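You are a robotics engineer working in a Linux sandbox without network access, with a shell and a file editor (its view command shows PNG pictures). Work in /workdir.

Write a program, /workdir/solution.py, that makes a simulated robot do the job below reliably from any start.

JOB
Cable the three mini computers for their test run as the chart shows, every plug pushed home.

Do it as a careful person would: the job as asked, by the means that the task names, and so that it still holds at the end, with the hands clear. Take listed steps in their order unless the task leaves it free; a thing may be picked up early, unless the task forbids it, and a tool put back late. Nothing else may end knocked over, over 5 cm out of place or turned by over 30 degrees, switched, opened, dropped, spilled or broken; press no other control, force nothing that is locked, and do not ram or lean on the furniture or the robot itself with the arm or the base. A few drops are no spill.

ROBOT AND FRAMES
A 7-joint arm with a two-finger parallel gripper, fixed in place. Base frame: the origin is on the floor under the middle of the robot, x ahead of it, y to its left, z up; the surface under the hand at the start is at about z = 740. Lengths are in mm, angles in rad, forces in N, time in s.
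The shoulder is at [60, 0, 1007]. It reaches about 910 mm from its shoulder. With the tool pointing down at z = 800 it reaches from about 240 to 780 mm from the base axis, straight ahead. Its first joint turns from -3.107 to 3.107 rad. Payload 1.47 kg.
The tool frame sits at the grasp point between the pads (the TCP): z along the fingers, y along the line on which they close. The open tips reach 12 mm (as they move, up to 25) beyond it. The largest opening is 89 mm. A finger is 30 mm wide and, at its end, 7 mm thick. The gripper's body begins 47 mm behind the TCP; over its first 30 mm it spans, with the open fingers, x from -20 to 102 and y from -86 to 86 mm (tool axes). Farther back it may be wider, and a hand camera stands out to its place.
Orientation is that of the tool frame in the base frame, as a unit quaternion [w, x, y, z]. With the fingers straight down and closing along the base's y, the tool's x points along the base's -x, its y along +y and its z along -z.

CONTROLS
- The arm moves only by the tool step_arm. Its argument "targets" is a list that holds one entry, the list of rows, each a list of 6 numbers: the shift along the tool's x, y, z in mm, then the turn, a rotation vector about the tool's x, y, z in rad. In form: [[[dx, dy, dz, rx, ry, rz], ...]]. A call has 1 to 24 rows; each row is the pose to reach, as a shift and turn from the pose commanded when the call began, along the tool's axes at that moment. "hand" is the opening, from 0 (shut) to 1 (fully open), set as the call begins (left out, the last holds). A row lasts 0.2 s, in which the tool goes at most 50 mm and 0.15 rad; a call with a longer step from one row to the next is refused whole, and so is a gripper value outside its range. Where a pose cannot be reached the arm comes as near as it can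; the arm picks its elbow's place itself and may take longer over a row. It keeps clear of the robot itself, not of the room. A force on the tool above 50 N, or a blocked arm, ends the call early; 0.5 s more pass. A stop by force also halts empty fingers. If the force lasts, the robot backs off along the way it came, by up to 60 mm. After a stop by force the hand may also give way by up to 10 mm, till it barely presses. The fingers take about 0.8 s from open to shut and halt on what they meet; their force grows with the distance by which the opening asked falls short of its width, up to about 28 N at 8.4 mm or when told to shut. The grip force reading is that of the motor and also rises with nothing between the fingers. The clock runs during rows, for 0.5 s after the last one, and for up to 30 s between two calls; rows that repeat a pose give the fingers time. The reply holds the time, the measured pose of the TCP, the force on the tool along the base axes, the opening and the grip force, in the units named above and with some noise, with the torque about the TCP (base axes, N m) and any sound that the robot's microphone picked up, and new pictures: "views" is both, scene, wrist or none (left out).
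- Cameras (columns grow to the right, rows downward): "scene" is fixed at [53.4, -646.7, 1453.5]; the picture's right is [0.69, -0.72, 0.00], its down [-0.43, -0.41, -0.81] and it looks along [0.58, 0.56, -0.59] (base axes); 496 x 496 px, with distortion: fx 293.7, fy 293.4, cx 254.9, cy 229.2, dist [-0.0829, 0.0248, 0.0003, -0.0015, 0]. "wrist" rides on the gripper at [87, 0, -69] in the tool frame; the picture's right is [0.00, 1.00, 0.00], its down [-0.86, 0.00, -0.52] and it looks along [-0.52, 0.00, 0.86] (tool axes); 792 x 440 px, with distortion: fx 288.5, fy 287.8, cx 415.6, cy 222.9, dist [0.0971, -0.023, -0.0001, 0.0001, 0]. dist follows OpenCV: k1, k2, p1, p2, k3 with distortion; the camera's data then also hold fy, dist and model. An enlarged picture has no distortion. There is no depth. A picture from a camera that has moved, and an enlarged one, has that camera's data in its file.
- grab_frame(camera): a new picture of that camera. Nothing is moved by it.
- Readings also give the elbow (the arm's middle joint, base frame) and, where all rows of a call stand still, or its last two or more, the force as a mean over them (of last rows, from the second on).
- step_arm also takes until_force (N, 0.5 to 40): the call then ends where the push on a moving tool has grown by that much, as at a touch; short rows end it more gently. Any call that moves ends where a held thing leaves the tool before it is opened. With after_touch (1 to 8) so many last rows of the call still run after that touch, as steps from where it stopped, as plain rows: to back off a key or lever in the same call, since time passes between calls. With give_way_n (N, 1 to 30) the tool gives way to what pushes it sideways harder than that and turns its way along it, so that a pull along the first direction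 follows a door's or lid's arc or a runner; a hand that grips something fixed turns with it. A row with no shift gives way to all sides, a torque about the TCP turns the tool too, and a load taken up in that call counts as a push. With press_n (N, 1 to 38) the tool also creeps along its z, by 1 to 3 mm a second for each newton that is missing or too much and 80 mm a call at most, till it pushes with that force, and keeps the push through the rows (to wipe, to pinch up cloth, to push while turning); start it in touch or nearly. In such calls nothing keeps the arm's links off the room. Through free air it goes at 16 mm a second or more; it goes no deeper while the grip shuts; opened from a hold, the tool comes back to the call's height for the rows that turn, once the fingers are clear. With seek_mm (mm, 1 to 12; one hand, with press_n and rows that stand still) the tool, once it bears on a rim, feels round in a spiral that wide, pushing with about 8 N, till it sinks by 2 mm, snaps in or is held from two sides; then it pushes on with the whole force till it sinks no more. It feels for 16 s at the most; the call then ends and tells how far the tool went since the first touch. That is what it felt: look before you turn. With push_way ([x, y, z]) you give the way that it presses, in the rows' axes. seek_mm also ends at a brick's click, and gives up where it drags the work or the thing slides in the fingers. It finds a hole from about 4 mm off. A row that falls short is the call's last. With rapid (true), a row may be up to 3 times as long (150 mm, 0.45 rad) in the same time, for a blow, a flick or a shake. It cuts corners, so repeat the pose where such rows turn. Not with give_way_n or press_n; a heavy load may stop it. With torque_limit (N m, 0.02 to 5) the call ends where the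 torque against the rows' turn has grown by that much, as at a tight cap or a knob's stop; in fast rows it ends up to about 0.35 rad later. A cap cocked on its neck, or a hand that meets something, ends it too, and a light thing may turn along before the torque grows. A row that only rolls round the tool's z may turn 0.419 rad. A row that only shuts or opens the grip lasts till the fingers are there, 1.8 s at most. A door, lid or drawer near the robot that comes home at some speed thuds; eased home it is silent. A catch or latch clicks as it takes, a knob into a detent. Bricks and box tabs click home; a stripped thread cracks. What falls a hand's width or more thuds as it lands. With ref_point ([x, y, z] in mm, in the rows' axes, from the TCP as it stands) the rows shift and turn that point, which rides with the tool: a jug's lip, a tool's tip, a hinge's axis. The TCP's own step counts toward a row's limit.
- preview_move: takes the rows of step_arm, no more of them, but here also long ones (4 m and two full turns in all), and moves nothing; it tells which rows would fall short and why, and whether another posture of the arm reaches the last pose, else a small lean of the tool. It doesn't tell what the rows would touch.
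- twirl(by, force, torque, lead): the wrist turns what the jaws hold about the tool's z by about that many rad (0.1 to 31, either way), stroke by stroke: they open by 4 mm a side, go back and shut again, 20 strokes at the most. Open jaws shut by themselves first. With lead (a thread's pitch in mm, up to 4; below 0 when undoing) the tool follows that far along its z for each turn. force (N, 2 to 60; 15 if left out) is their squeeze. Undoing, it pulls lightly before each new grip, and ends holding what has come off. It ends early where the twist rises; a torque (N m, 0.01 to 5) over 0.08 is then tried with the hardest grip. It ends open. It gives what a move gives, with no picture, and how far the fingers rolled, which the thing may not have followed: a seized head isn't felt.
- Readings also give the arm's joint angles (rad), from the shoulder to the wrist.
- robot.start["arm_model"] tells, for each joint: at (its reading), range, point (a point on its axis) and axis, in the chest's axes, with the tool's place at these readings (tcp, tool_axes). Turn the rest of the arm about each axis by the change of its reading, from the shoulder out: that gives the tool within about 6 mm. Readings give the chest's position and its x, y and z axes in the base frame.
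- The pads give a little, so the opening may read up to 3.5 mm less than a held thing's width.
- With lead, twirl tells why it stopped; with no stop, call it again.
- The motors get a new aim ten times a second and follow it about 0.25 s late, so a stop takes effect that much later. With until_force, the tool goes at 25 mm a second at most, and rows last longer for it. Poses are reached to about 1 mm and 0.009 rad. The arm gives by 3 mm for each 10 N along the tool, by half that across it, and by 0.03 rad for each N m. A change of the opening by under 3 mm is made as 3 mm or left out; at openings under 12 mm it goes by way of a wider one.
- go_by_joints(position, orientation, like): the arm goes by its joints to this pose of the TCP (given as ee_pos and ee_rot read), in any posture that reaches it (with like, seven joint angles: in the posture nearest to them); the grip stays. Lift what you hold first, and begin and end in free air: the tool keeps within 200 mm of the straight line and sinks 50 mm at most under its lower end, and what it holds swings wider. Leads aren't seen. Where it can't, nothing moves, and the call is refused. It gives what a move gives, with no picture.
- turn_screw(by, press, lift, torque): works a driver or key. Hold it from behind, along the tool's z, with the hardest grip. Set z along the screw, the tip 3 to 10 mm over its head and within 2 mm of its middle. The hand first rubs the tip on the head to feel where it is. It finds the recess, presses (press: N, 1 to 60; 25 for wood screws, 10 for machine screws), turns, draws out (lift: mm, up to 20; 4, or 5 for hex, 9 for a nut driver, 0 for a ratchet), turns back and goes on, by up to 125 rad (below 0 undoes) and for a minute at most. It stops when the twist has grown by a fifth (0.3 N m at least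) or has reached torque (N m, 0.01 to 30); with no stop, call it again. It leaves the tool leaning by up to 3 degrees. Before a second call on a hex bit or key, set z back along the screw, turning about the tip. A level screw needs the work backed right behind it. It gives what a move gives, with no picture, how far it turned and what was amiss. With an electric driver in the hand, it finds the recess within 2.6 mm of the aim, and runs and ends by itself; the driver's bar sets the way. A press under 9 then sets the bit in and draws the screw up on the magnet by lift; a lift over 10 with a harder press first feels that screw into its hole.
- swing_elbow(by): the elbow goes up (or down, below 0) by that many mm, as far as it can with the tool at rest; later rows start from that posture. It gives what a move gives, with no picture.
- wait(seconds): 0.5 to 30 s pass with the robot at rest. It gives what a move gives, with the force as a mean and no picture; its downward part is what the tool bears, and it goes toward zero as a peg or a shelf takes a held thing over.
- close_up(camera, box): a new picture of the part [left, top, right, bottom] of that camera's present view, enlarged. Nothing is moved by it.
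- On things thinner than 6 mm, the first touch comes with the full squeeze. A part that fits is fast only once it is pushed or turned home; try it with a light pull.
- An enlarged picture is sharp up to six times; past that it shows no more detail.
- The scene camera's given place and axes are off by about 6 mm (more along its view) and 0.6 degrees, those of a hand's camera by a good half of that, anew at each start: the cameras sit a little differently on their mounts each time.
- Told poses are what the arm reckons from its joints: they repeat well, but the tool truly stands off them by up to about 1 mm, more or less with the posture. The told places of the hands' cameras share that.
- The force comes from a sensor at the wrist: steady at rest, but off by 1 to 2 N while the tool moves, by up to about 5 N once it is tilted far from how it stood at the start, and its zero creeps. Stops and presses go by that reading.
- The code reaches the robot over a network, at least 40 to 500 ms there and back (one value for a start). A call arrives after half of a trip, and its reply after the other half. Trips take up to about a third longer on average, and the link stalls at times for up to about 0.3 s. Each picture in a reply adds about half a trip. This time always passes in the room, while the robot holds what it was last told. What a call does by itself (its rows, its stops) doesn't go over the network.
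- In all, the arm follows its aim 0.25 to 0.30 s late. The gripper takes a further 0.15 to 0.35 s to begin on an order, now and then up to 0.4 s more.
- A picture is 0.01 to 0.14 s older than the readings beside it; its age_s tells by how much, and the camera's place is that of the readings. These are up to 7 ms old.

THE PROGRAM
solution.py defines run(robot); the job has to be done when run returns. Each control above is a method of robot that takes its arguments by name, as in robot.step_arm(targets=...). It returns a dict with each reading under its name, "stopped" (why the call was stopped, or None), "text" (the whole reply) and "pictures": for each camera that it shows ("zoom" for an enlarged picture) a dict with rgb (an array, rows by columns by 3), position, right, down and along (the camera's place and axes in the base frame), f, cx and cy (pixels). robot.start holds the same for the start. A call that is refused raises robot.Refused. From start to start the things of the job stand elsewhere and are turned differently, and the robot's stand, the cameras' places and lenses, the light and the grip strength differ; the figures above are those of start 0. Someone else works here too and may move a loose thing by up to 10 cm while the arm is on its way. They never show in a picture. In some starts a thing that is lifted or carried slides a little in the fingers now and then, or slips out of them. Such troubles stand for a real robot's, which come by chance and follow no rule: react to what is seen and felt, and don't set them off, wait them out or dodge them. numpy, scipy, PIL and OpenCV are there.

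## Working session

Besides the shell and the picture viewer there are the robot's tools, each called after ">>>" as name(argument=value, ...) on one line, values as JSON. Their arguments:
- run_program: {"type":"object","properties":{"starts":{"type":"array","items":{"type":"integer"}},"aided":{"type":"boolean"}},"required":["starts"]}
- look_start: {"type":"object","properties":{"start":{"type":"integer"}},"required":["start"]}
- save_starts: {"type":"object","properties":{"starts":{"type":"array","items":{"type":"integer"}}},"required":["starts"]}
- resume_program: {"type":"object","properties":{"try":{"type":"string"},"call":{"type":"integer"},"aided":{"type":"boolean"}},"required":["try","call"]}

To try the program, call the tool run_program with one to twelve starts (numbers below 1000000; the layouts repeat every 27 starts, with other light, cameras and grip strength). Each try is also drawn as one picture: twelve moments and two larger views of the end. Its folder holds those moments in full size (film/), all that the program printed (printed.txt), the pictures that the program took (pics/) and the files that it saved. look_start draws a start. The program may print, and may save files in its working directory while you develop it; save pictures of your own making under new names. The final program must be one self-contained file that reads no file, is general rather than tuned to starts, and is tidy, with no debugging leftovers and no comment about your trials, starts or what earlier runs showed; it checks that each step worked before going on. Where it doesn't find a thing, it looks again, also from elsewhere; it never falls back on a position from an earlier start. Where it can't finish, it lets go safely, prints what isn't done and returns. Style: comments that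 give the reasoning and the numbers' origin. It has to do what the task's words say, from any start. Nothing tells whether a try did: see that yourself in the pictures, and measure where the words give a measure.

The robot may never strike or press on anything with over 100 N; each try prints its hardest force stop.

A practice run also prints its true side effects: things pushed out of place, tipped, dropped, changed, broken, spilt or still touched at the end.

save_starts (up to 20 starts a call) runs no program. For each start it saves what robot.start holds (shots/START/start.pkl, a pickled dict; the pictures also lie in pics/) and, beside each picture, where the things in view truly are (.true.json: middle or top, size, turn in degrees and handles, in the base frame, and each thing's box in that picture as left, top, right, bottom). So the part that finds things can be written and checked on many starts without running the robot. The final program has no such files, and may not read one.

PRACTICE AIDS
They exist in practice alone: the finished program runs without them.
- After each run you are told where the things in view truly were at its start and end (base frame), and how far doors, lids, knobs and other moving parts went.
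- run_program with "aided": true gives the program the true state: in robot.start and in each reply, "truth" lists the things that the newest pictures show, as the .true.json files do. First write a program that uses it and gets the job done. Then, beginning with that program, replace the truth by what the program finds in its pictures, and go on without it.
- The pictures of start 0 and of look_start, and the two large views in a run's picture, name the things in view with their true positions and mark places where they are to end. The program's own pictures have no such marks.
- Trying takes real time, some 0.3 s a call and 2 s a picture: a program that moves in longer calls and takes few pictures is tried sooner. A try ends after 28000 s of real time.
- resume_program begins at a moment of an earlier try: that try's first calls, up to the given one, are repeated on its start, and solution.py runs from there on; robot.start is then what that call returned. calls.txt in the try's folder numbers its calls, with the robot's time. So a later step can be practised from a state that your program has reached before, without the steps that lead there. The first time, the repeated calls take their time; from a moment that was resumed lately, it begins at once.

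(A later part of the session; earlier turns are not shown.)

```bash
cd /workdir/my; sed -n 1,370p src/g_job.py
```

```text
# ---------------------------------------------------------------- the job

CARRY = 85.0         # height of a carried plug above the bench: over the boxes and the arched cords
EYE = 228.0          # height of the camera for a survey: the open fingers pass 50 mm over the boxes
COLUMNS = np.array([360, 215, 70])      # of a survey of the whole bench, to each side of the green computer
TUG = 11.0           # N; twice what it takes to slide a cord through a tangle
STEPS = 70           # fourteen plugs, and four more tries for each
EASY = 4.0           # a grasp that costs more has something under a finger
TILTS = (0.08, 0.16, 0.24, 0.32, 0.4)    # forward: that adds reach, and keeps the hand off the boxes
AXIS = np.array([0, 0, 1.2])     # a socket's axis, from the middle of its mouth as the camera sees it

Lead = namedtuple("Lead", "colour ends path")    # the left end first; the path runs from it
Held = namedtuple("Held", "plug centre tilt flipped")    # its centre in the tool's axes; the tool's tilt against it
Option = namedtuple("Option", "cost plug socket side grasp")


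def distance(a, b):
    return np.linalg.norm(a.centre - b.centre)


def pose_for(held, centre, yaw, roll=0.0):
    """The tool's pose that holds the plug level at centre."""
    tool = frame(yaw, 0, roll) @ tool_frame(0, held.tilt, flipped=held.flipped)
    return centre - tool @ held.centre, tool


class Job:
    def __init__(self, robot):
        self.arm = Arm(robot)
        self.rail = None
        self.plugged = {}         # socket's name: the plug in it
        self.leads = []           # the leads that still have a loose end, as last seen
        self.tried = defaultdict(list)    # for each link, its fruitless steps since the last success
        self.used = []            # where the fingers have taken hold or missed since the last success
        self.doubtful = set()     # sockets whose plugs may not be home
        self.sure = set()         # and those whose plugs have been heard or felt to be home
        self.stirred = False      # a tangled lead has been moved, and its neighbours with it
        self.surveys = 0

    # ------------------------------------------------------------ looking

    def look_from(self, x, y, height=EYE, tilts=(-0.25, -0.1, 0.05, 0.2, 0.35), retreat=230):
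        """A picture from above this spot.  Out of reach, the hand tilts forward and retreats to keep it in view."""
        arm, green = self.arm, self.rail.state[1]
        for tilt in tilts:
            eye = np.array([max(x - retreat * (tilt - tilts[0]), self.rail.face(y) - 350),
                            np.clip(y, green - 420, green + 420), self.rail.bench + height])
            yaw = arm.side * max(arm.side * np.arctan2(eye[1], eye[0] + 70) + 0.2, 0)    # off the wrist's stop
            tool = tool_frame(yaw, tilt)
            tcp = eye - tool @ CAMERA_SEAT
            if arm.posture(tcp, tool, arm.side) is not None:
                break
        return arm.look(tcp, tool)

    def turn_to(self, y):
        """Ready the wrist for looking at the bench around y."""
        self.arm.take_side(self.arm.side if y * self.arm.side < 80 else -self.arm.side)

    def look_along(self, offsets):
        """Two staggered rows of pictures, at these distances from the green computer."""
        face, green = self.rail.state[:2]
        jitter = 25 * (self.surveys % 3 - 1)
        spots = [((face - 130, green + y + 30 + jitter), (face - 335, green + y - 30 + jitter)) for y in offsets]
        return [self.look_from(*spot) for k, pair in enumerate(spots) for spot in pair[::(-1) ** k]]

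    def look_at_sockets(self):
        """The boxes from five sides and 230 mm off, for the calibration."""
        side = self.arm.side
        target = self.rail.state[:3] + (0, 200 if side < 0 else -130, 0)
        views = []
        for yaw, tilt, roll in ((0, 0.5, 0), (0.7 * side, 0.3, 0), (0, 0, 0), (0, 0.3, 0.4), (0, 0.3, -0.4)):
            tool = tool_frame(yaw, tilt, roll)
            views.append(self.arm.look(target - tool @ (CAMERA_SEAT + 230 * np.array([-0.45, 0, 0.89])), tool))
        return views

    def prepare(self):
        """Find the rail, calibrate arm and camera on its sockets, and find the leads."""
        arm = self.arm
        for x, y in ((380, 0), (340, -60), (420, 60), (400, -130)):
            arm.model.errors[:] = 0
            arm.take_side(arm.side, anew=True)
            self.rail = Rail.find(arm.look(np.array([x, y, 1000.0]), tool_frame(0, 0.6)), 740.0)
            if self.rail is None:
                continue
            sockets, bench = [], []
            for first in (True, False):
                if not first:
                    arm.take_side(-arm.side)
                sockets += self.look_at_sockets()
                bench += self.look_along(-arm.side * COLUMNS)
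            if self.rail.calibrate(sockets + bench, arm.model):
                arm.note(arm.reply)
                self.take_stock(bench, COLOURS)
                return True
        return False

    def take_stock(self, views, colours, middle=None):
        """Carve the scene, all of it or the part around middle, and bring the leads up to date."""
        face, green = self.rail.state[:2]
        right, left = (green - 520, green + 540) if middle is None else (middle - 280, middle + 280)
        views = [view if view.labels is not None else view.label(self.rail) for view in views]
        scene = Scene(views, self.rail, (face - Rail.DEPTH, right), (face + 40, left))
        found = []
        for colour in colours:
            leads = self.pair_up(scene, colour)
            earlier = [lead for lead in self.leads if lead.colour == colour]
            for lead in leads[:len(earlier)]:
                earlier.remove(min(earlier, key=lambda old: self.change(old, lead.ends)))
            earlier = earlier[:len(self.open_links(colour)) - len(leads)]
            self.leads = [lead for lead in self.leads if lead.colour != colour] + leads + earlier
            found += leads
        return scene, found

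    @staticmethod
    def change(lead, ends):
        """How unlike the lead's last places these two plugs lie: from 0 to about 10."""
        return min(sum(min(distance(a, b) / 12, 4.5) + distance(a, b) / 300 for a, b in zip(lead.ends, order))
                   for order in (ends, ends[::-1]))

    def loose_plugs(self, scene, colour):
        """At the bench's edge the floor can pass for a poor likeness of a black plug."""
        return [plug for plug in scene.find_plugs(colour) if (plug.score > 0.45 or self.depth(plug.centre) < 360)
                and all(distance(plug, seated) > 16 for seated in self.plugged.values())]

    def pair_up(self, scene, colour):
        """Which plugs belong to one lead: by its cord, and by where its ends lay before."""
        links = self.open_links(colour)
        if not links:
            return []
        plugs = [self.plugged[name] for link in links for name in link[1:] if name in self.plugged]
        plugs += self.loose_plugs(scene, colour)[:2 * len(links) + 2]
        # With all of them in sight they must pair up; otherwise a pair has to prove itself.
        worth = 100 if len(plugs) >= 2 * len(links) else 29
        pairs = []
        for i, a in enumerate(plugs[:-1]):
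            for b, (cost, path) in zip(plugs[i + 1:], scene.trace(a, plugs[i + 1:])):
                folded = 2 + min(abs(distance(a, b) - 42) / 8 + abs(wrap(a.yaw - b.yaw)) / 0.25, 8)
                prior = min([folded] + [self.change(lead, (a, b)) for lead in self.leads if lead.colour == colour])
                if bool(a.socket) != bool(b.socket):
                    # A plug that still lies where another lead ended belongs to that lead.
                    prior += 12 * any(distance(b, end) < 8 for lead in self.leads if a not in lead.ends
                                      and lead.colour == colour for end in lead.ends)
                if cost > 25:
                    cost, path = 25, np.array([a.tail, b.tail])
                ends, across = (a, b), np.cross((0, 0, 1), a.axes[:, 0] + b.axes[:, 0])
                if (a.centre - b.centre) @ across < 0:
                    ends, path = (b, a), path[::-1]
                if not (a.socket and b.socket):
                    pairs.append((cost + prior - 8 * (a.score + b.score - 1.7) - worth, Lead(colour, ends, path)))
        choices = (choice for count in range(len(links) + 1) for choice in itertools.combinations(pairs, count)
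                   if len({plug for _, lead in choice for plug in lead.ends}) == 2 * count)
        return [lead for _, lead in min(choices, key=lambda choice: sum(cost for cost, _ in choice))]

    def survey(self, link, lead):
        """Look closely at where the lead was: (scene, the lead as it lies now or None)."""
        views, scene = [], None
        for attempt in range(3):
            x, y, _ = np.mean([plug.centre for plug in lead.ends if not plug.socket], 0)
            face = self.rail.face(y)
            x = min(x, face - 95)       # any nearer, the wrist would come close to the wall
            self.surveys += 1
            self.turn_to(y)
            # No two views share a row or a column, or parallel cords would leave ghosts between them.
            spread = (-1) ** self.surveys * (1 + 0.25 * attempt)
            spots = [(x - 15, -55, EYE), (x - 150, -125, 250), (face - 310, -50, 270),
                     (face - 335, 110, 270), (x - 130, 15, EYE), (x - 60, 95, EYE)]
            # The lead may have been moved meanwhile, so old pictures are a last resort.
            views = views * (attempt == 2) + [self.look_from(at, y + spread * dy, height) for at, dy, height in spots]
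            scene, found = self.take_stock(views, [link.colour], y)
            found = [new for new in found if self.serves(new, link)]
            if found:
                new = min(found, key=lambda new: self.change(lead, new.ends))
                loose = [plug for plug in new.ends if not plug.socket]
                clear = all(plug.score > 0.55 and abs(plug.centre[1] - y) < 130 for plug in loose)
                # Among like leads a begun one must be traced, and another should be the one that was meant.
                alone, begun = len(self.open_links(link.colour)) == 1, len(loose) == 1
                meant = alone or begun or attempt > 0 or self.change(lead, new.ends) < 4
                if attempt == 2 or (clear and meant and (alone or not begun or len(new.path) > 2)):
                    return scene, new
                lead = new if meant else lead
        return scene, None

    def survey_all(self):
        self.surveys += 1
        self.stirred = False
        views = []
        for side in (self.arm.side, -self.arm.side):
            self.arm.take_side(side)
            views += self.look_along(-side * COLUMNS)
        return self.take_stock(views, COLOURS)

    def inspect(self):
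        """Look down on the seated plugs, and doubt those whose rear ends are not where they belong."""
        views = []
        for side in (self.arm.side, -self.arm.side):
            self.arm.take_side(side)
            for y in self.rail.state[1] + 45 - side * np.array([305, 220, 130, 45]):
                views.append(self.look_from(self.rail.face(y) - 80, y, EYE, (0.05, 0.2, 0.35), 0).label(self.rail))
        out = np.array([0, 1, 2.5, 4, 6, 8, 10])
        for name, link in LINK_OF.items():
            plug = self.home(name, link.colour)
            near = sorted(views, key=lambda view: abs(view.position[1] - plug.centre[1]))[:2]
            likeness = np.array([Plug(plug.colour, plug.centre + AXIS / 2 - d * plug.axes[:, 0], plug.axes).likeness(near)
                                 for d in out])
            if name not in self.plugged and likeness.max() > 0.6:      # a plug has stuck there unnoticed
                ends = [end for lead in self.leads if self.serves(lead, link) for end in lead.ends if not end.socket]
                self.seat(plug, min(ends, key=lambda end: distance(end, plug), default=None))
                self.doubtful.add(name)
            elif name in self.plugged:
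                # Cords may hide a plug, so one that was sure has to look like an empty socket, which scores -1.3.
                if likeness[out < 2].max() < (-0.9 if name in self.sure else max(likeness[out > 2].max(), 0.35)):
                    self.doubtful.add(name)

    def seat(self, plug, loose):
        """Note that the loose end of a lead is now this plug in its socket."""
        self.plugged[plug.socket] = plug
        leads = [lead._replace(ends=tuple(plug if end is loose else end for end in lead.ends)) for lead in self.leads]
        self.leads = [lead for lead in leads if not all(end.socket for end in lead.ends)]

    # ------------------------------------------------------------ planning

    def depth(self, points):
        """How far in front of the rail."""
        return self.rail.face(points[..., 1]) - points[..., 0]

    def open_links(self, colour=None):
        return [link for link in CHART if colour in (None, link.colour)
                and not (link.left in self.plugged and link.right in self.plugged)]

    def begun_links(self):
        return [link for link in CHART if (link.left in self.plugged) != (link.right in self.plugged)]

    def serves(self, lead, link):
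        return lead.colour == link.colour and (
            {plug.socket for plug in lead.ends if plug.socket} == {name for name in link[1:] if name in self.plugged})

    def home(self, name, colour):
        """The plug as it sits when it is home: its body flush with the box."""
        axes = frame(-self.rail.state[3])
        plug = Plug(colour, self.rail.socket(name) - axes[:, 0] * BODY / 2, axes)
        plug.socket, plug.score = name, 0.9
        return plug

    def covering(self, link, lead):
        """How much of the lead would lie under the link's cord, which arches out like half an ellipse."""
        left, right = self.rail.socket(link.left), self.rail.socket(link.right)
        span = left[1] - right[1]
        axes = BODY + BOOT + 0.45 * np.sqrt(CORD_LENGTH[link.colour] ** 2 - span ** 2) + 25, span / 2 + 30
        points = np.r_[[plug.centre for plug in lead.ends], lead.path]
        radius = np.linalg.norm((points - (left + right) / 2)[:, :2] / axes, axis=1)
        under = np.clip((1.15 - radius) / 0.3, 0, 1)
        return under[:2].sum() + 0.5 * under[2:].mean()

    def choose(self):
        """The next link and its lead: one that is begun, else the first in the order that buries least."""
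        begun = self.begun_links()
        waiting = [(link, lead) for link in sorted(begun, key=lambda link: len(self.tried[link]))
                   for lead in self.leads if self.serves(lead, link)]
        if waiting and len(self.tried[waiting[0][0]]) < 6:
            return waiting[0]
        links = [link for link in self.open_links() if link not in begun]
        fitting = [[k for k, lead in enumerate(self.leads) if self.serves(lead, link)] for link in links]
        fitting = [ks + [None] * (len(ks) < len(self.open_links(link.colour))) * 1 for ks, link in zip(fitting, links)]
        best = np.inf, waiting[0] if waiting else (None, None)
        for picks in itertools.product(*fitting):
            jobs = [(link, self.leads[k]) for link, k in zip(links, picks) if k is not None]
            if not jobs or len(set(picks) - {None}) < len(jobs):
                continue
            cover = np.array([[self.covering(link, lead) for _, lead in jobs] for link, _ in jobs])
            orders = np.array(list(itertools.permutations(range(len(jobs)))))
            # A lead that has been worked on keeps its turn, but gives it up from the third fruitless step on.
            tries = np.array([len(self.tried[link]) for link, _ in jobs])
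            costs = ((tries - 2.5) / 2 * (tries > 0))[orders[:, 0]]
            for i, j in itertools.combinations(range(len(jobs)), 2):
                costs += cover[orders[:, i], orders[:, j]]
            # Like leads go to the nearest links.
            travel = sum(abs(plug.centre[1] - self.rail.socket(name)[1]) ** 2 / 200 ** 2
                         for link, lead in jobs for plug, name in zip(lead.ends, link[1:]))
            cost = costs.min() + travel + 100 * (len(links) - len(jobs))
            if cost < best[0]:
                best = cost, jobs[orders[costs.argmin(), 0]]
        return best[1]

    def fixed(self):
        """Points on what the hand must not touch: the rail and the seated plugs."""
        box = lattice(np.linspace(-1.8, 1, 8), (-1, 0, 1), (-1, 1)).reshape(-1, 3)
        return np.concatenate([self.rail.shell()] + [plug.centre + box * plug.half for plug in self.plugged.values()])

    def tilts(self, things, side):
        """The tilts at which the arm reaches all of these things, and can push on those in sockets."""
        def reaches(thing, tilt):
            tcp, tool = Grasp(6.5, (5, 5), tilt, flipped=not side).pose(thing, self.rail.bench)
            aim = tcp + thing.axes[:, 0] * 16 * bool(thing.socket)      # 40 N take an aim that much deeper
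            return self.arm.posture(aim, tool, side) is not None

        # Flipped, it takes 0.3 rad to keep the camera 25 mm clear of the monitor's screen.
        return [tilt for tilt in TILTS[0 if side else 3:] if all(reaches(thing, tilt) for thing in things)]

    def best_option(self, link, lead, scene):
        """Which end to take, with the wrist at which side, and how."""
        todo = [name for name in link[1:] if name not in self.plugged]
        options = []
        for plug, name in zip([plug for plug in lead.ends if not plug.socket], todo):
            home = self.home(name, link.colour)
            cost = distance(plug, home) / 200 + 3 * plug.on_side
            if len(todo) == 2:
                # Once this end is in, the cord's spring turns the other outward, which fixes the wrist's side.
                other, side = (link.right, -1) if name == link.left else (link.left, 1)
                cost += 2 * (not self.tilts([self.home(other, link.colour)], side))
            for side in (self.arm.side, -self.arm.side, 0):
                tilts = self.tilts([plug, home], side)
                if tilts:
                    grasp = plan_grasp(plug, scene, self.fixed(), BACKS, GAPS, tilts[::2], not side)
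                    # From 30 degrees of roll on, the fingers would turn a video plug on its side.
                    grasp.cost += EASY * (plug.kind is VIDEO and abs(plug.roll) > 0.4)
                    options.append(Option(cost + grasp.cost + 1.5 * (not side), plug, name, side, grasp))
                    break
        return min(options, key=lambda option: option.cost + 10 * (option.grasp.cost > EASY), default=None)

    def crowding(self, lead, plugs, scene, steps):
        """What it costs to shift these ends of a lead by each of the steps: they belong on open bench."""
        points = scene.obstacles[0]
        # An end's own half of the cord goes with it; crossing the other half would twist the lead.
        own = [lead.path[::1 if plug is lead.ends[0] else -1][:len(lead.path) // 2 + 1] for plug in plugs]
        own += [plug.centre + np.outer(np.arange(-24, 15, 4), plug.axes[:, 0]) for plug in plugs]
        points = points[cKDTree(np.concatenate(own)).query(points)[0] > plugs[0].half[1] + 4][::3]
        spots = np.array([plug.centre + steps for plug in plugs])
        room, depth = np.linalg.norm(points[:, :2] - spots[..., None, :2], axis=-1), self.depth(spots)
        costs = np.clip((48 - room) / 20, 0, 1).sum(-1) / 15 + np.linalg.norm(steps, axis=1) / 100
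        costs += np.maximum(75 - depth, 0) + np.maximum(depth - 260, 0) / 5
        costs += np.maximum(np.linalg.norm(spots[..., :2], axis=-1) - 720, 0) + 50 * (scene.at(spots) == UNKNOWN)
        for end in lead.ends:
            if end.socket:      # the cord has to reach, and its spring takes the plug some 50 mm back to the rail
                costs += np.maximum(np.linalg.norm(spots - end.tail, axis=-1) - CORD_LENGTH[end.colour] + 40, 0)
                costs += np.maximum(75 + 50 - depth, 0) / 10
        return np.mean(costs + [4 * self.fenced(lead, scene, places) for places in spots], 0)

    def barred(self, lead, scene, starts, steps):
        """For each of these steps from its start: is the arch of a finished link in the way?"""
        points, colours = (part[::3] for part in scene.obstacles)
        done = [link.colour for link in CHART if link not in self.open_links()]
        points = points[np.isin(colours, done) & (points[:, 2] > self.rail.bench + 18)
                        & (cKDTree(lead.path).query(points)[0] > 10)
                        & (cKDTree([end.centre for end in lead.ends]).query(points)[0] > 25)]
        points, steps = (points[:, None] - starts)[..., :2], np.array(steps)[..., :2]
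        along = np.clip(np.sum(points * steps, -1) / np.sum(steps ** 2, -1), 0, 1)
        near = np.linalg.norm(points - along[..., None] * steps, axis=-1) < FINGER
        return np.sum(near & (along > 0), 0) > 13      # some 10 mm of cord

    def fenced(self, lead, scene, places):
        """Would a plug at these places lie under an arch, or between it and the rail?"""
        return self.barred(lead, scene, places + (15, 0, 0), (-150, 0, 0)) & (self.depth(places) < 220)

    def is_buried(self, lead, scene):
        """Does it lie under arches, with no end plugged in?  Lifted from there it would wind round them."""
        loose = np.array([end.centre for end in lead.ends if not end.socket])
        return len(loose) == 2 and self.fenced(lead, scene, loose).any()

    # ------------------------------------------------------------ handling

    def holds(self, thing):
        """Is it between the fingers in any way: on its side, by its boot or across its corners?"""
        return 0.55 < self.arm.opening / (2 * thing.half[1]) < 1.35

    def holds_squarely(self, plug):
        # The round nose of a power plug does not mind how it is rolled.
        return -1.6 < self.arm.opening - plug.kind.width < (4.2 if plug.kind is POWER else 1.6)

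    def withdraw(self, opening):
        """Let go and rise clear."""
```

```bash
cd /workdir/my; sed -n 371,730p src/g_job.py; cat debug.py
```

```text
        arm = self.arm
        arm.grip(max(opening, arm.opening + 5))
        arm.rise(self.rail.bench + TIP + HOVER + 15, self.rail.face(arm.tcp[1]) - 60)

    def hover(self, thing, grasp):
        tcp, tool = grasp.pose(thing, self.rail.bench)
        return self.arm.look(tcp + grasp.entry - HOVER * tool[:, 2] / -tool[2, 2], tool).label(self.rail)

    def close_on(self, thing, grasp):
        """From hovering over it, go down and shut the fingers.  False if something was in the way."""
        arm = self.arm
        tcp, tool = grasp.pose(thing, self.rail.bench)
        over = tcp - tool[:, 2] * (15 if grasp.entry.any() else 16)     # the tips just above a plug
        arm.grip(grasp.opening(thing))
        if not arm.move(over + grasp.entry, tool, guard=TOUCH):
            return False
        if not arm.settle(over, tool, TOUCH, min(0.6 * min(grasp.gaps), 1.3)):
            return False
        arm.move(tcp, tool, stride=2, guard=4)      # the bench is hard: only 10 mm a second meet it gently
        # Resting on a cord the tips still have the upper half of a plug between them.
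        if not arm.is_at(tcp, tool, 2.5 if grasp.shallow else 5.5):
            return False
        arm.grip(0)
        return True

    def take(self, thing, grasp):
        """Grasp it and bring it back under where the fingers came down."""
        arm = self.arm
        if self.close_on(thing, grasp) and self.holds(thing):
            centre = (thing.centre - arm.tcp) @ arm.tool * (1, 0, 1)
            held = Held(thing, centre, np.arcsin(arm.tool[:, 2] @ heading(thing.yaw)) - thing.pitch, grasp.flipped)
            # Low, it passes under arched cords; if a finger meets a lying one, higher.
            exit_at = (arm.tcp + grasp.entry)[:2]
            for rise in (6, 11) if grasp.entry.any() else ():
                arm.move(arm.tcp + (0, 0, rise), guard=TOUCH)
                if arm.move(np.r_[exit_at, arm.tcp[2]], guard=TOUCH):
                    break
            return held
        self.used.append(thing.centre)
        self.withdraw(grasp.opening(thing))
        return None

    def pick(self, option, scene, wary):
        """Lift the plug, if a last look shows it still there."""
        arm, plug = self.arm, option.plug
        arm.take_side(option.side)
        view = self.hover(plug, option.grasp)
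        if plug.likeness([view]) < (0.5 * plug.score - 0.1 if wary else -0.3):
            return None
        held = self.take(plug.fit(scene.views + [view], self.rail.bench), option.grasp)
        if held:
            arm.move(arm.tcp + (0, 0, self.rail.bench + CARRY - plug.centre[2]), guard=TOUCH)
        return held

    def tipping_pose(self, held, centre, sense):
        """Where to let go so that a plug on its side falls flat, or None."""
        # Rolled by 49 degrees it is past its balance.  23 mm up, hand and forearm still clear the bench.
        for roll, yaw in itertools.product((0.85 * sense, -0.85 * sense), (held.plug.yaw, 0.0)):
            tcp, tool = pose_for(held, np.r_[centre[:2], self.rail.bench + 23], yaw, roll)
            clear = tool[0, 2] > -0.15 and (depth_in_hand((self.fixed() - tcp) @ tool, 25) < -8).all()
            if clear and self.arm.posture(tcp, tool, 0 if held.flipped else self.arm.side) is not None:
                return tcp, tool
        return None

    def put_down(self, held, centre, sense=1):
        """Lay the plug flat on the bench there, or where the cord lets it go."""
        arm, plug = self.arm, held.plug
        on_side = plug.kind is not POWER and abs(arm.opening - plug.kind.height) < 1.2
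        tipping = on_side and self.tipping_pose(held, centre, sense)
        tcp, tool = tipping or pose_for(held, np.r_[centre[:2], self.rail.bench + plug.half[2] + 2], plug.yaw)
        if arm.opening > CORD_RADIUS:
            arm.move(np.r_[tcp[:2], max(arm.tcp[2], tcp[2] + 60)], tool, guard=TOUCH)
            arm.move(np.r_[arm.tcp[:2], tcp[2] + 14], guard=4)
            arm.move(np.r_[arm.tcp[:2], tcp[2]], stride=1.5, guard=4)
        plug.centre = np.r_[(arm.tcp + arm.tool @ held.centre)[:2], self.rail.bench + plug.half[2]]
        if tipping:
            arm.grip(plug.kind.height + 9)
            arm.move(arm.tcp - arm.tool[:, 2] * 35, stride=5, guard=TOUCH)
            arm.move(arm.tcp + (0, 0, 70), tool_frame(plug.yaw, held.tilt, flipped=held.flipped), guard=TOUCH)
        self.withdraw(2 * plug.half[1] + 10)

    def feed(self, way, rest, limit):
        """Push on, each time 9 N harder than the plug resists, up to the limit.  True once it has snapped home."""
        arm = self.arm
        for _ in range(14):
            force = (rest - arm.force) @ way
            if "snap" in arm.heard or force > limit or arm.opening < 3:
                break
            if not arm.push(way * min(force + 9, limit + 4), rest):
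                break
        return "snap" in arm.heard

    def push_home(self, way, rest):
        """The snap comes a millimetre before the plug is flush, so one more push follows it."""
        arm = self.arm
        if self.feed(way, rest, 36.5):       # plugs take up to about 35 N
            arm.push(way * np.clip((rest - arm.force) @ way + 8, 20, 36), rest)
        return "snap" in arm.heard

    def is_caught(self, rest):
        """Is the nose in a socket?  Then the hand cannot step aside."""
        arm = self.arm
        aside = arm.tool[:, 1] * 7
        arm.push(aside, rest)
        caught = (rest - arm.force) @ unit(aside) > 3.5
        arm.ease(rest)
        return caught

    def enter(self, mouth, tool, way, rest):
        """Bring the nose into the socket; mouth is the TCP's place when it meets the face."""
        arm = self.arm
        arm.move(mouth + way * 8, tool, stride=1.5, guard=3.5)
        touch = (arm.tcp - mouth) @ way
        # A nose that has found its socket slides on under a light push; on the rim it stands.
        if self.feed(way, rest, 13) or (arm.tcp - mouth) @ way > max(touch, 0) + 3 or self.is_caught(rest):
            return True
        arm.move(mouth + way * (touch - 1.5), tool, stride=2)
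        arm.stay(9, press_n=12, push_way=(way @ arm.tool).tolist(), seek_mm=7)
        return "snap" in arm.heard or self.is_caught(rest)

    def carry(self, tcp, tool):
        """Take a held plug there, at this height.  Its cord may have to slide through a tangle."""
        arm = self.arm
        rest, beyond = arm.force, tcp + (0, np.copysign(25, tcp[1] - arm.tcp[1]), 0)     # to win some slack
        if arm.move(tcp, tool, guard=TOUCH):
            return True
        arm.move(beyond, tool, guard=max(TUG - np.linalg.norm(arm.force - rest), 1))
        return (arm.tcp - tcp) @ (beyond - tcp) > 0 and arm.move(tcp, tool, guard=TOUCH)

    def insert(self, held, name):
        """Carry the plug to the socket and push it in.  False: it is still in the hand, or lost."""
        arm, home = self.arm, self.home(name, held.plug.colour)
        tcp, tool = pose_for(held, home.centre + AXIS, home.yaw)
        way = home.axes[:, 0]
        mouth = tcp - way * home.kind.nose
        front = mouth - way * 10      # room for a plug that has slid forward in the fingers
        above = front + (0, 0, CARRY - SOCKET_HEIGHT)
        if not (self.holds_squarely(home) and self.carry(above, tool) and self.holds_squarely(home)):
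            return False
        if arm.move(front, tool, guard=TOUCH) and arm.settle(front, tool, TOUCH, 0.7) and self.holds_squarely(home):
            rest = arm.force
            arm.heard.discard("snap")
            inside = self.enter(mouth, tool, way, rest)
            snapped = inside and self.push_home(way, rest)
            arm.ease(rest)
            # A plug that has slid out of the fingers with its nose in the socket is most likely still there.
            if (snapped or (inside and (arm.opening < 3 or self.is_caught(rest)))
                    or not arm.move(arm.tcp - way * ((arm.tcp - front) @ way), stride=2, guard=6)):
                self.seat(home, held.plug)
                (self.sure if snapped else self.doubtful).add(name)
                return True
        arm.move(above, guard=TOUCH)
        return False

    def press_again(self, name):
        """Push a seated plug from behind, with the fingers astride its boot.  How far they get tells if it is home."""
        arm, plug = self.arm, self.plugged[name]
        side = max((arm.side, -arm.side), key=lambda side: len(self.tilts([plug], side)))
        tilt = min(self.tilts([plug], side), default=TILTS[-1])
        way, tool = plug.axes[:, 0], tool_frame(plug.yaw, tilt)
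        # The fingertips' front corners meet the body's rear face a little under its axis.
        flush = plug.centre + AXIS - (0, 0, 3) - way * BODY / 2 - tool @ (-FINGER, 0, TIP)
        behind = flush - way * (plug.kind.nose + 3)
        arm.take_side(side, anew=True)
        arm.travel(behind + (0, 0, 50), tool, opening=28)
        if arm.move(behind, tool, stride=10, guard=TOUCH) and arm.settle(behind, tool, TOUCH, 0.7):
            arm.grip(9)       # the boot is 8.5 mm thick, the narrowest body 12
            rest = arm.force
            arm.heard.discard("snap")
            met = not arm.move(flush + way * 5, tool, stride=1.5, guard=3.5)
            snapped = met and self.push_home(way, rest)
            arm.ease(rest)
            # The pads let the fingers get 1 to 3 mm past the rear face of a plug that is home; or they slip off it.
            past, *aside = (arm.tcp - flush) @ plug.axes
            if not snapped and not (met and past > -1 and np.hypot(*aside) < 6):
                self.unplug(plug, tilt)
                return
            self.sure.add(name)
        self.withdraw(20)

    def unplug(self, plug, tilt):
        """A plug that won't go home is drawn out and laid down, to start afresh."""
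        arm, link, way = self.arm, LINK_OF[plug.socket], plug.axes[:, 0]
        if link not in self.open_links():
            ends = self.plugged[link.left], self.plugged[link.right]
            self.leads.append(Lead(link.colour, ends, np.array([end.tail for end in ends])))
        del self.plugged[plug.socket]
        self.sure.discard(plug.socket)
        plug.socket = None
        self.tried[link].append("press")
        tcp, tool = Grasp(6.5, (4, 4), tilt).pose(plug, self.rail.bench)
        arm.grip(plug.kind.width + 8)
        arm.move(tcp, tool, stride=3, guard=TOUCH)
        arm.grip(0)
        held = Held(plug, (plug.centre - arm.tcp) @ arm.tool, tilt, False)
        if arm.move(arm.tcp - way * 30, stride=3, guard=35):
            self.put_down(held, plug.centre - way * 70)
        else:
            self.withdraw(plug.kind.width + 8)

    def handles(self, path, plug, scene, whole):
        """Where the fingers could take hold of a lead, in any posture: (cost, thing, grasp, side, mm from the plug)."""
        things = [(plug, 0, BACKS, GAPS, 0)] if plug.score > 0 and not whole else []      # no score: only a guess
        for k in range(3, len(path) - 3, 3):
            x, y, _ = path[k - 3] - path[k + 3]
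            # A cord has no front.  It may lie lower than it seems, and the pads are long enough to reach below it.
            centre = np.r_[path[k, :2], max(path[k, 2] - 15, self.rail.bench + CORD_RADIUS)]
            cord = Plug(plug.colour, centre, frame(np.arctan(y / (x or 1e-9))))
            cord.half = np.array([FINGER, CORD_RADIUS, CORD_RADIUS])
            # One end follows the hand best from near by, and both from the middle.
            cost = 2 + 0.1 * abs(k - whole * len(path) / 2) + (centre[2] - self.rail.bench) / 15
            things.append((cord, cost, (0,), CORD_GAPS, 5 * k))
        for thing, cost, backs, gaps, length in things:
            cost += EASY * sum(np.linalg.norm((thing.centre - place)[:2]) < 20 for place in self.used)
            for side in (self.arm.side, -self.arm.side):
                tilts = self.tilts([thing], side)
                if tilts:
                    grasp = plan_grasp(thing, scene, self.fixed(), backs, gaps, tilts[::3], False)
                    if grasp.cost < (EASY if thing is plug else 2 * EASY):
                        yield cost + grasp.cost + 5 * grasp.shallow, thing, grasp, side, length
                    break

    def pull_out(self, lead, plug, scene):
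        """Draw a plug that can't be taken to its socket from where it lies into the open, if need be by its cord."""
        arm, whole = self.arm, self.is_buried(lead, scene) and len(lead.path) > 2
        plugs = lead.ends if whole else [plug]
        order = 1 if plug is lead.ends[0] else -1
        path = lead.path[::order] if len(lead.path) > 2 else scene.trace(plug, [None])[0][1]
        path = ndimage.uniform_filter1d(path, 3, axis=0, mode="nearest")
        lead = lead._replace(path=path[::order])
        away = np.pi + np.clip(plug.yaw, -1.2, 1.2) + np.linspace(-1.2, 1.2, 9)
        steps = np.concatenate([r * heading(away) for r in range(40, 141, 20)])
        crowding, pulls = self.crowding(lead, plugs, scene, steps), []
        for cost, thing, grasp, side, length in self.handles(path, plug, scene, whole):
            spots = thing.centre + steps
            # The hand has to get there: past the arches, over the bench, in reach, and within the cord's length.
            outmost = path[self.depth(path).argmax()] + steps if whole else spots
            excess = [self.depth(outmost) - Rail.DEPTH + 30, 260 - np.linalg.norm(spots[:, :2], axis=1)]
            excess += [np.linalg.norm(spots - end.tail, axis=1) + length + 15 - CORD_LENGTH[end.colour]
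                       for end in lead.ends if end.socket]
            costs = cost + crowding + 12 * self.barred(lead, scene, thing.centre, steps)
            costs += np.maximum(excess, 0).sum(0) / 8
            pulls.append((costs.min(), thing, grasp, side, steps[costs.argmin()]))
        if not pulls:
            return False
        _, thing, grasp, side, step = min(pulls, key=lambda pull: pull[0])
        self.used.append(thing.centre)
        arm.take_side(side)
        self.hover(thing, grasp)
        held = self.take(thing, grasp)
        if held and thing is plug:
            self.put_down(held, plug.centre + step)
        elif held:
            start = arm.tcp
            arm.move(start + (0, 0, 8), guard=TOUCH)
            if not arm.move(arm.tcp + step, guard=TOUCH):
                arm.move(arm.tcp - 12 * unit(step), guard=2 * TOUCH)
            for end in plugs:
                end.centre = end.centre + (arm.tcp - start) * (1, 1, 0)
            self.withdraw(16)
        return True

    def recover(self, link, scene):
        """A plug that can't be made out is still on its cord: follow that from the other end, and pull."""
        known = [self.plugged[name] for name in link[1:] if name in self.plugged]
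        for start in (known or self.loose_plugs(scene, link.colour))[:1]:
            path = scene.trace(start, [None])[0][1]
            along = path[-1] - path[max(len(path) - 4, 0)]
            lost = Plug(link.colour, path[-1] + unit(along) * (BODY / 2 + BOOT), frame(np.arctan2(along[1], along[0])))
            self.pull_out(Lead(link.colour, (start, lost), path), lost, scene)

    def advance(self, link, lead):
        """One step toward this link: plug an end in, or make that possible.  Returns what it did."""
        tried, last = self.tried[link], lead
        scene, lead = self.survey(link, last)
        hidden = lead is None
        if hidden:
            # If it still shows at its place from afar, it lies half hidden there.
            scene, found = self.survey_all()
            lead = next((new for new in found if self.serves(new, link) and self.change(last, new.ends) < 4), None)
        if lead is None:
            if tried.count("search") % 3 == 1:
                self.inspect()
            elif tried.count("search") % 3 == 2:
                self.recover(link, scene)
            return "search"
        others = [other.path for other in self.leads if other is not lead]
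        self.stirred |= len(lead.path) < 3 or any(cKDTree(path).query(lead.path)[0].min() < 10 for path in others)
        option = self.best_option(link, lead, scene)
        hard = hidden or option is None or option.grasp.cost > EASY or self.is_buried(lead, scene)
        # A plug that is hard to get at is pulled into the open; but what has not helped twice gives way to the other.
        if tried[-2:] == ["pick"] * 2 or (hard and tried[-2:] != ["pull"] * 2):
            plug = option.plug if option else next(plug for plug in lead.ends if not plug.socket)
            if self.pull_out(lead, plug, scene):
                return "pull"
        if option is None or option.grasp.cost > 5 * EASY:
            return "wait"
        plug, origin = option.plug, option.plug.centre.copy()
        held = self.pick(option, scene, wary="pick" not in tried)
        if held and self.insert(held, option.socket):
            self.withdraw(plug.kind.width + 8)
            return "plug"
        if held:
            steps = lattice(*[np.arange(-120, 121, 20)] * 2, (0,)).reshape(-1, 3)
            step = steps[self.crowding(lead, [plug], scene, steps).argmin()]
            self.put_down(held, origin + step, (-1) ** tried.count("pick"))
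        return "pick"

    def work(self, steps):
        """Go on till all plugs are in and have been seen or felt to be home."""
        inspected = False
        for _ in range(steps):
            if self.doubtful:
                self.press_again(self.doubtful.pop())
            elif "pop" in self.arm.heard:
                self.arm.heard.discard("pop")
                self.sure.clear()
                self.inspect()
            elif not self.open_links():
                if inspected:
                    return
                self.inspect()
                inspected = True
            elif self.stirred and not self.begun_links():
                self.survey_all()
            else:
                inspected = False
                link, lead = self.choose()
                if link is None:
                    self.survey_all()
                    continue
                self.tried[link].append(self.advance(link, lead))
                if self.tried[link][-1] == "plug":
                    self.tried[link].clear()
                    self.used.clear()
                elif len(self.tried[link]) % 4 == 0:     # it may be after the wrong thing
                    self.survey_all()


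def run(robot):
    job = Job(robot)
    try:
        if job.prepare():
            job.work(STEPS)
    except robot.Refused as refusal:
        print(f"Stopped, because a move was refused: {refusal}")
        job.arm.grip(min(job.arm.opening + 10, FULLY_OPEN))
    job.arm.travel(np.array([380.0, job.arm.tcp[1] / 2, 1000.0]))
    for link in job.open_links():
        print(f"Not done: {link.left} to {link.right}")
    for name in job.doubtful:
        print(f"Not sure to be home: the plug in {name}")


# ================================================================ development only
import pickle, time, traceback
np.set_printoptions(suppress=True, precision=2, linewidth=200)
_PAL = np.array([(90,90,90),(235,235,235),(0,200,230),(40,40,220),(40,170,40),(220,90,30),(0,0,0)], np.uint8)
_NAMES = '? bench yellow red green blue black'.split()
class _Tap:
    def __init__(s, robot):
        s.r = robot; s.start = robot.start; s.Refused = robot.Refused; s.n = 0
        s.f = open('log.pkl', 'wb'); s.t = open('trace.txt', 'w'); s.dump('start', {}, robot.start); s.depth = 0; s.clock = 0
    def dump(s, name, kw, r):
        r = dict(r); r['pictures'] = {k: dict(p, rgb=cv2.imencode('.png', np.ascontiguousarray(p['rgb']), [cv2.IMWRITE_PNG_COMPRESSION, 1])[1]) for k, p in r.get('pictures', {}).items()}
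        pickle.dump((name, kw, r), s.f); s.f.flush()
    def say(s, *a):
        print(*a, file=s.t, flush=True)
    def __getattr__(s, name):
        def call(**kw):
            r = getattr(s.r, name)(**kw); s.n += 1; s.dump(name, kw, r)
            if 'seek_mm' in kw: _event('seek')
            s.snaps = getattr(s, '__dict__').get('snaps', 0) + ('snap' in r.get('text', '').partition('heard')[2][:30])
            if 'pop' in r.get('text', '').partition('heard')[2][:30]: _event('POP')
            if 'ee_pos' in r:
                s.clock = r['clock']
                extra = [l[:70] for l in r['text'].splitlines() if l.startswith(('heard', 'the tool went', 'stops so'))]
                s.say('      #%d %.0fs' % (s.n, r['clock']), name[:4], {k: (round(v, 2) if isinstance(v, float) else v) for k, v in kw.items() if k in ('hand', 'until_force', 'seek_mm', 'press_n')},
                      r['ee_pos'], 'F', r['force'], 'op', r['opening'], 'j', r['joint angles'][0], r['joint angles'][6], 'REACH' * ('out of reach' in r['text']), (r['stopped'] or '')[:60], *extra)
            return r
        return call
def _topview(sc, k=2):
    c = sc.cells; occ = np.zeros(c.shape, bool); occ[tuple(np.rint((sc.obstacles[0] - sc.origin) / sc.CELL).astype(int).T)] = True
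    top = c.shape[2] - 1 - occ[..., ::-1].argmax(-1)
    lab = np.where(occ.any(-1), np.take_along_axis(c, top[..., None], -1)[..., 0], np.where(sc.well_seen, 1, 0))
    im = _PAL[lab].astype(float); h = np.where(occ.any(-1), top, 0)[..., None] / 30.
    im = (im * (1 - h) + h * np.array([255, 0, 255])).astype(np.uint8)
    im = cv2.resize(im[::-1, ::-1], None, fx=k, fy=k, interpolation=cv2.INTER_NEAREST)
    def px(p):
        p = np.asarray(p, float); i = (p[..., :2] - sc.origin[:2]) / sc.CELL[:2]
        return np.stack([(c.shape[1] - 0.5 - i[..., 1]) * k, (c.shape[0] - 0.5 - i[..., 0]) * k], -1).round().astype(np.int32)
    return im, px
def _drawplug(im, px, p, col=(255, 0, 255)):
    c = np.array([(1, 1), (1, -1), (-1, -1), (-1, 1)]) * p.half[:2] @ p.axes[:, :2].T + p.centre
    cv2.polylines(im, [px(c)], True, col, 1); cv2.line(im, tuple(map(int, px(p.centre))), tuple(map(int, px(p.centre + 24 * p.axes[:, 0]))), col, 1)
    cv2.putText(im, '%.2f' % p.score, tuple(map(int, px(p.centre + 32 * p.axes[:, 0]) + [-12, 0])), 0, 0.4, col, 1)
def _show(x):
    if isinstance(x, Plug): return '<%s %s y%.0f p%.0f r%.0f s%.2f %s>' % (_NAMES[x.colour], x.centre.round(1), *np.degrees([x.yaw, x.pitch, x.roll]), x.score, x.socket or 'SIDE' * x.on_side)
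    if isinstance(x, Grasp): return '<grasp c%.1f b%.0f %s t%.2f %s e%s>' % (x.cost, x.back, x.gaps, x.tilt, 'shallow' * x.shallow + 'FLIP' * x.flipped, x.entry[:2].round())
    if isinstance(x, Lead): return 'Lead(%s %s n%d)' % (_show(x.ends[0]), _show(x.ends[1]), len(x.path))
    if isinstance(x, Link): return x.left + '-' + x.right
    if isinstance(x, Scene): return 'scene'
    if isinstance(x, float): return '%.2f' % x
    if isinstance(x, np.ndarray): return str(x.round(1)) if x.size < 10 else 'array'
    if isinstance(x, (tuple, list)): return '(' + ', '.join(map(_show, x)) + ')' if not (x and isinstance(x[0], View)) else '%d views' % len(x)
    return str(x)[:40]
_TAP = None; _EVENTS = []; _IM = [None]
def _hook(cls, name, after=None):
    f = getattr(cls, name)
    def g(self, *a, **k):
        t = time.process_time(); r = f(self, *a, **k)
        _TAP.say('%s%s -> %s [%.1fs]' % (name, _show(a), _show(r), time.process_time() - t))
        if after: after(self, a, r)
        return r
    setattr(cls, name, g)
def _stock(job, a, r):
    sc, found = r; im, px = _topview(sc, 2 if len(a) > 2 else 1.5)
    for lead in found:
        cv2.polylines(im, [px(lead.path)], False, (255, 255, 0), 1)
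        for p in lead.ends: _drawplug(im, px, p)
    name = 'top_%03d.png' % _TAP.n; cv2.putText(im, name[:-4], (4, 14), 0, 0.5, (0, 255, 255), 1); cv2.imwrite(name, im); _IM[0] = im, px, name
def _drawgrasp(job, thing, g):
    im, px, name = _IM[0]; tcp, tool = g.pose(thing, job.rail.bench); w = g.opening(thing) / 2
    for e, col in ((g.entry, (0, 200, 200)), (0, (0, 128, 255))):
        for s in (1, -1):
            cv2.polylines(im, [px(np.array([(15, s * w, TIP), (15, s * (w + 8), TIP), (-15, s * (w + 8), TIP), (-15, s * w, TIP)]) @ tool.T + tcp + e)], True, col, 1)
    cv2.putText(im, _show(g), (4, 30), 0, 0.45, (0, 255, 255), 1); cv2.imwrite(name, im)
def _event(text): _EVENTS.append('%s@%d' % (text, _TAP.n))
_hook(Job, 'take_stock', _stock)
_hook(Job, 'best_option', lambda j, a, r: r and _drawgrasp(j, r.plug, r.grasp))
_hook(Job, 'take', lambda j, a, r: (_drawgrasp(j, *a), r or _event('take-fail')))
_hook(Job, 'pick', lambda j, a, r: (a[0].side or _event('flip'), r or _event('pick-fail')))
_hook(Job, 'insert', lambda j, a, r: r or _event('insert-fail'))
for _n in ('pull_out', 'put_down', 'survey_all', 'press_again', 'unplug', 'recover'): _hook(Job, _n, lambda j, a, r, n=_n: _event(n))
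for _n in ('choose', 'push_home', 'is_buried', 'prepare', 'enter', 'is_caught'): _hook(Job, _n)
_hook(Job, 'inspect', lambda j, a, r: (_TAP.say('doubtful', j.doubtful), j.doubtful and _event('doubt:' + ','.join(j.doubtful)))); STEPS = 40
_hook(Rail, 'calibrate')
_hook(Job, 'tipping_pose', lambda j, a, r: _event('tip' if r else 'no-tip'))
_work = Job.work
def _work2(job, steps):
    _work(job, steps); _event('END snaps=%d' % _TAP.snaps)
    face, green = job.rail.state[:2]; job.turn_to(-200)
    views = [job.look_from(face - dx, green + dy, h).label(job.rail) for dx, dy, h in ((110, 20, 228), (240, -40, 250), (150, -130, 228), (260, -230, 250), (110, -280, 228), (200, -350, 228))]
    sc = Scene(views, job.rail, (face - 300, green - 420), (face + 10, green + 160)); im, px = _topview(sc, 1); out = []
    hubs = [job.home('HUB ' + k, BLACK) for k in 'ABC']
    for c, col in (('RED', (0, 0, 255)), ('GREEN', (0, 200, 0)), ('BLUE', (255, 100, 0))):
        r = sc.trace(job.home(c + ' 12V', BLACK), hubs); k = int(np.argmin([x[0] for x in r])); out.append('%s%.0f' % ('ABC'[k], r[k][0]))
        if r[k][1] is not None: cv2.polylines(im, [px(r[k][1])], False, col, 1)
    cv2.imwrite('final.png', im); _EVENTS.append('black:' + ','.join(out))
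Job.work = _work2
_run = run
def run(robot):
    global _TAP
    _TAP = _Tap(robot); _EVENTS.clear()
    try: _run(_TAP)
    except Exception:
        _TAP.say(traceback.format_exc()); print(traceback.format_exc()[-900:])
    print('calls', _TAP.n, 'clock', _TAP.clock, *_EVENTS)
```

```bash
cd /workdir/my; cat ed.py; cat st.py; ls /workdir; ls /workdir/tries 2>/dev/null | tail -15
```

```text
def sub(f,a,b,n=1):
    s=open(f).read(); assert s.count(a)>=1,(f,a); assert n!=1 or s.count(a)==1,(f,a,s.count(a)); open(f,'w').write(s.replace(a,b))
def between(f,a,b,new):
    s=open(f).read(); i=s.index(a); j=s.index(b,i) if b else len(s); open(f,'w').write(s[:i]+new+s[j:])
A,B,R,D,E,F,G=['/workdir/my/src/%s.py'%n for n in 'a_head b_view c_rail d_scene e_arm f_grasp g_job'.split()]
# st.py RUN a b: compact story: leads found, options, handles
import sys,re,glob
d=glob.glob('/workdir/runs/'+sys.argv[1]+'*')[0]; a,b=int(sys.argv[2]),int(sys.argv[3]); n=0
def sh(l):
    l=re.sub(r'(\d)\.\d+(?=[ \]])',r'\1',l); l=re.sub(r'(\d)\.(?=[ \]])',r'\1',l); l=re.sub(r' p-?\d r-?\d ',' ',l); l=re.sub(r' +',' ',l).replace('[ ','[').replace(' ]',']').replace(' >','>')
    l=re.sub(r'<(\w)\w+ \[[^\]]*\] y\S+ s\S+ ([A-Z][A-Z0-9 ]+)>',lambda m:m[0] if 'SIDE' in m[2] else '<'+m[2]+'>',l)
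    return re.sub(r' \[\d+\.\ds\]$','',l)
for l in open(d+'/trace.txt'):
    m=re.match(r'\s+#(\d+)',l); l=l.rstrip()
    if m: n=int(m[1]); continue
    if not a<=n<=b: continue
    if l.startswith('take_stock'):
        t=l[l.index('(scene, (')+9:]; leads=re.findall(r'Lead\((.*?n\d+)\)',t)
        if '(2, 3' in l and len(leads)>2: print(n,'ALL',len(leads),'leads')
        else: print(n,'ALL' if '(2, 3' in l else 'near',*map(sh,leads))
    elif l.startswith('choose'): print(n,'==',l[l.index('-> (')+4:].split(',')[0])
    elif l.startswith('best_option'): print(n,'  opt',sh(l[l.index('scene) ->')+9:])[:110])
    elif l.startswith('take('): print(n,'  take',sh(l[5:l.index(') ->')])[:90],'FAIL'*('-> None' in l))
    elif l.startswith('is_buried') and 'True' in l: print(n,'  buried')
    elif l.startswith(('insert','pull_out','recover','put_down','press_again','inspect','unplug')): print(n,' ',l[:l.index('(')],re.sub(r' \[.*','',l.rpartition('->')[2]))
my
pics
runs
shots
solution.py
start0
```

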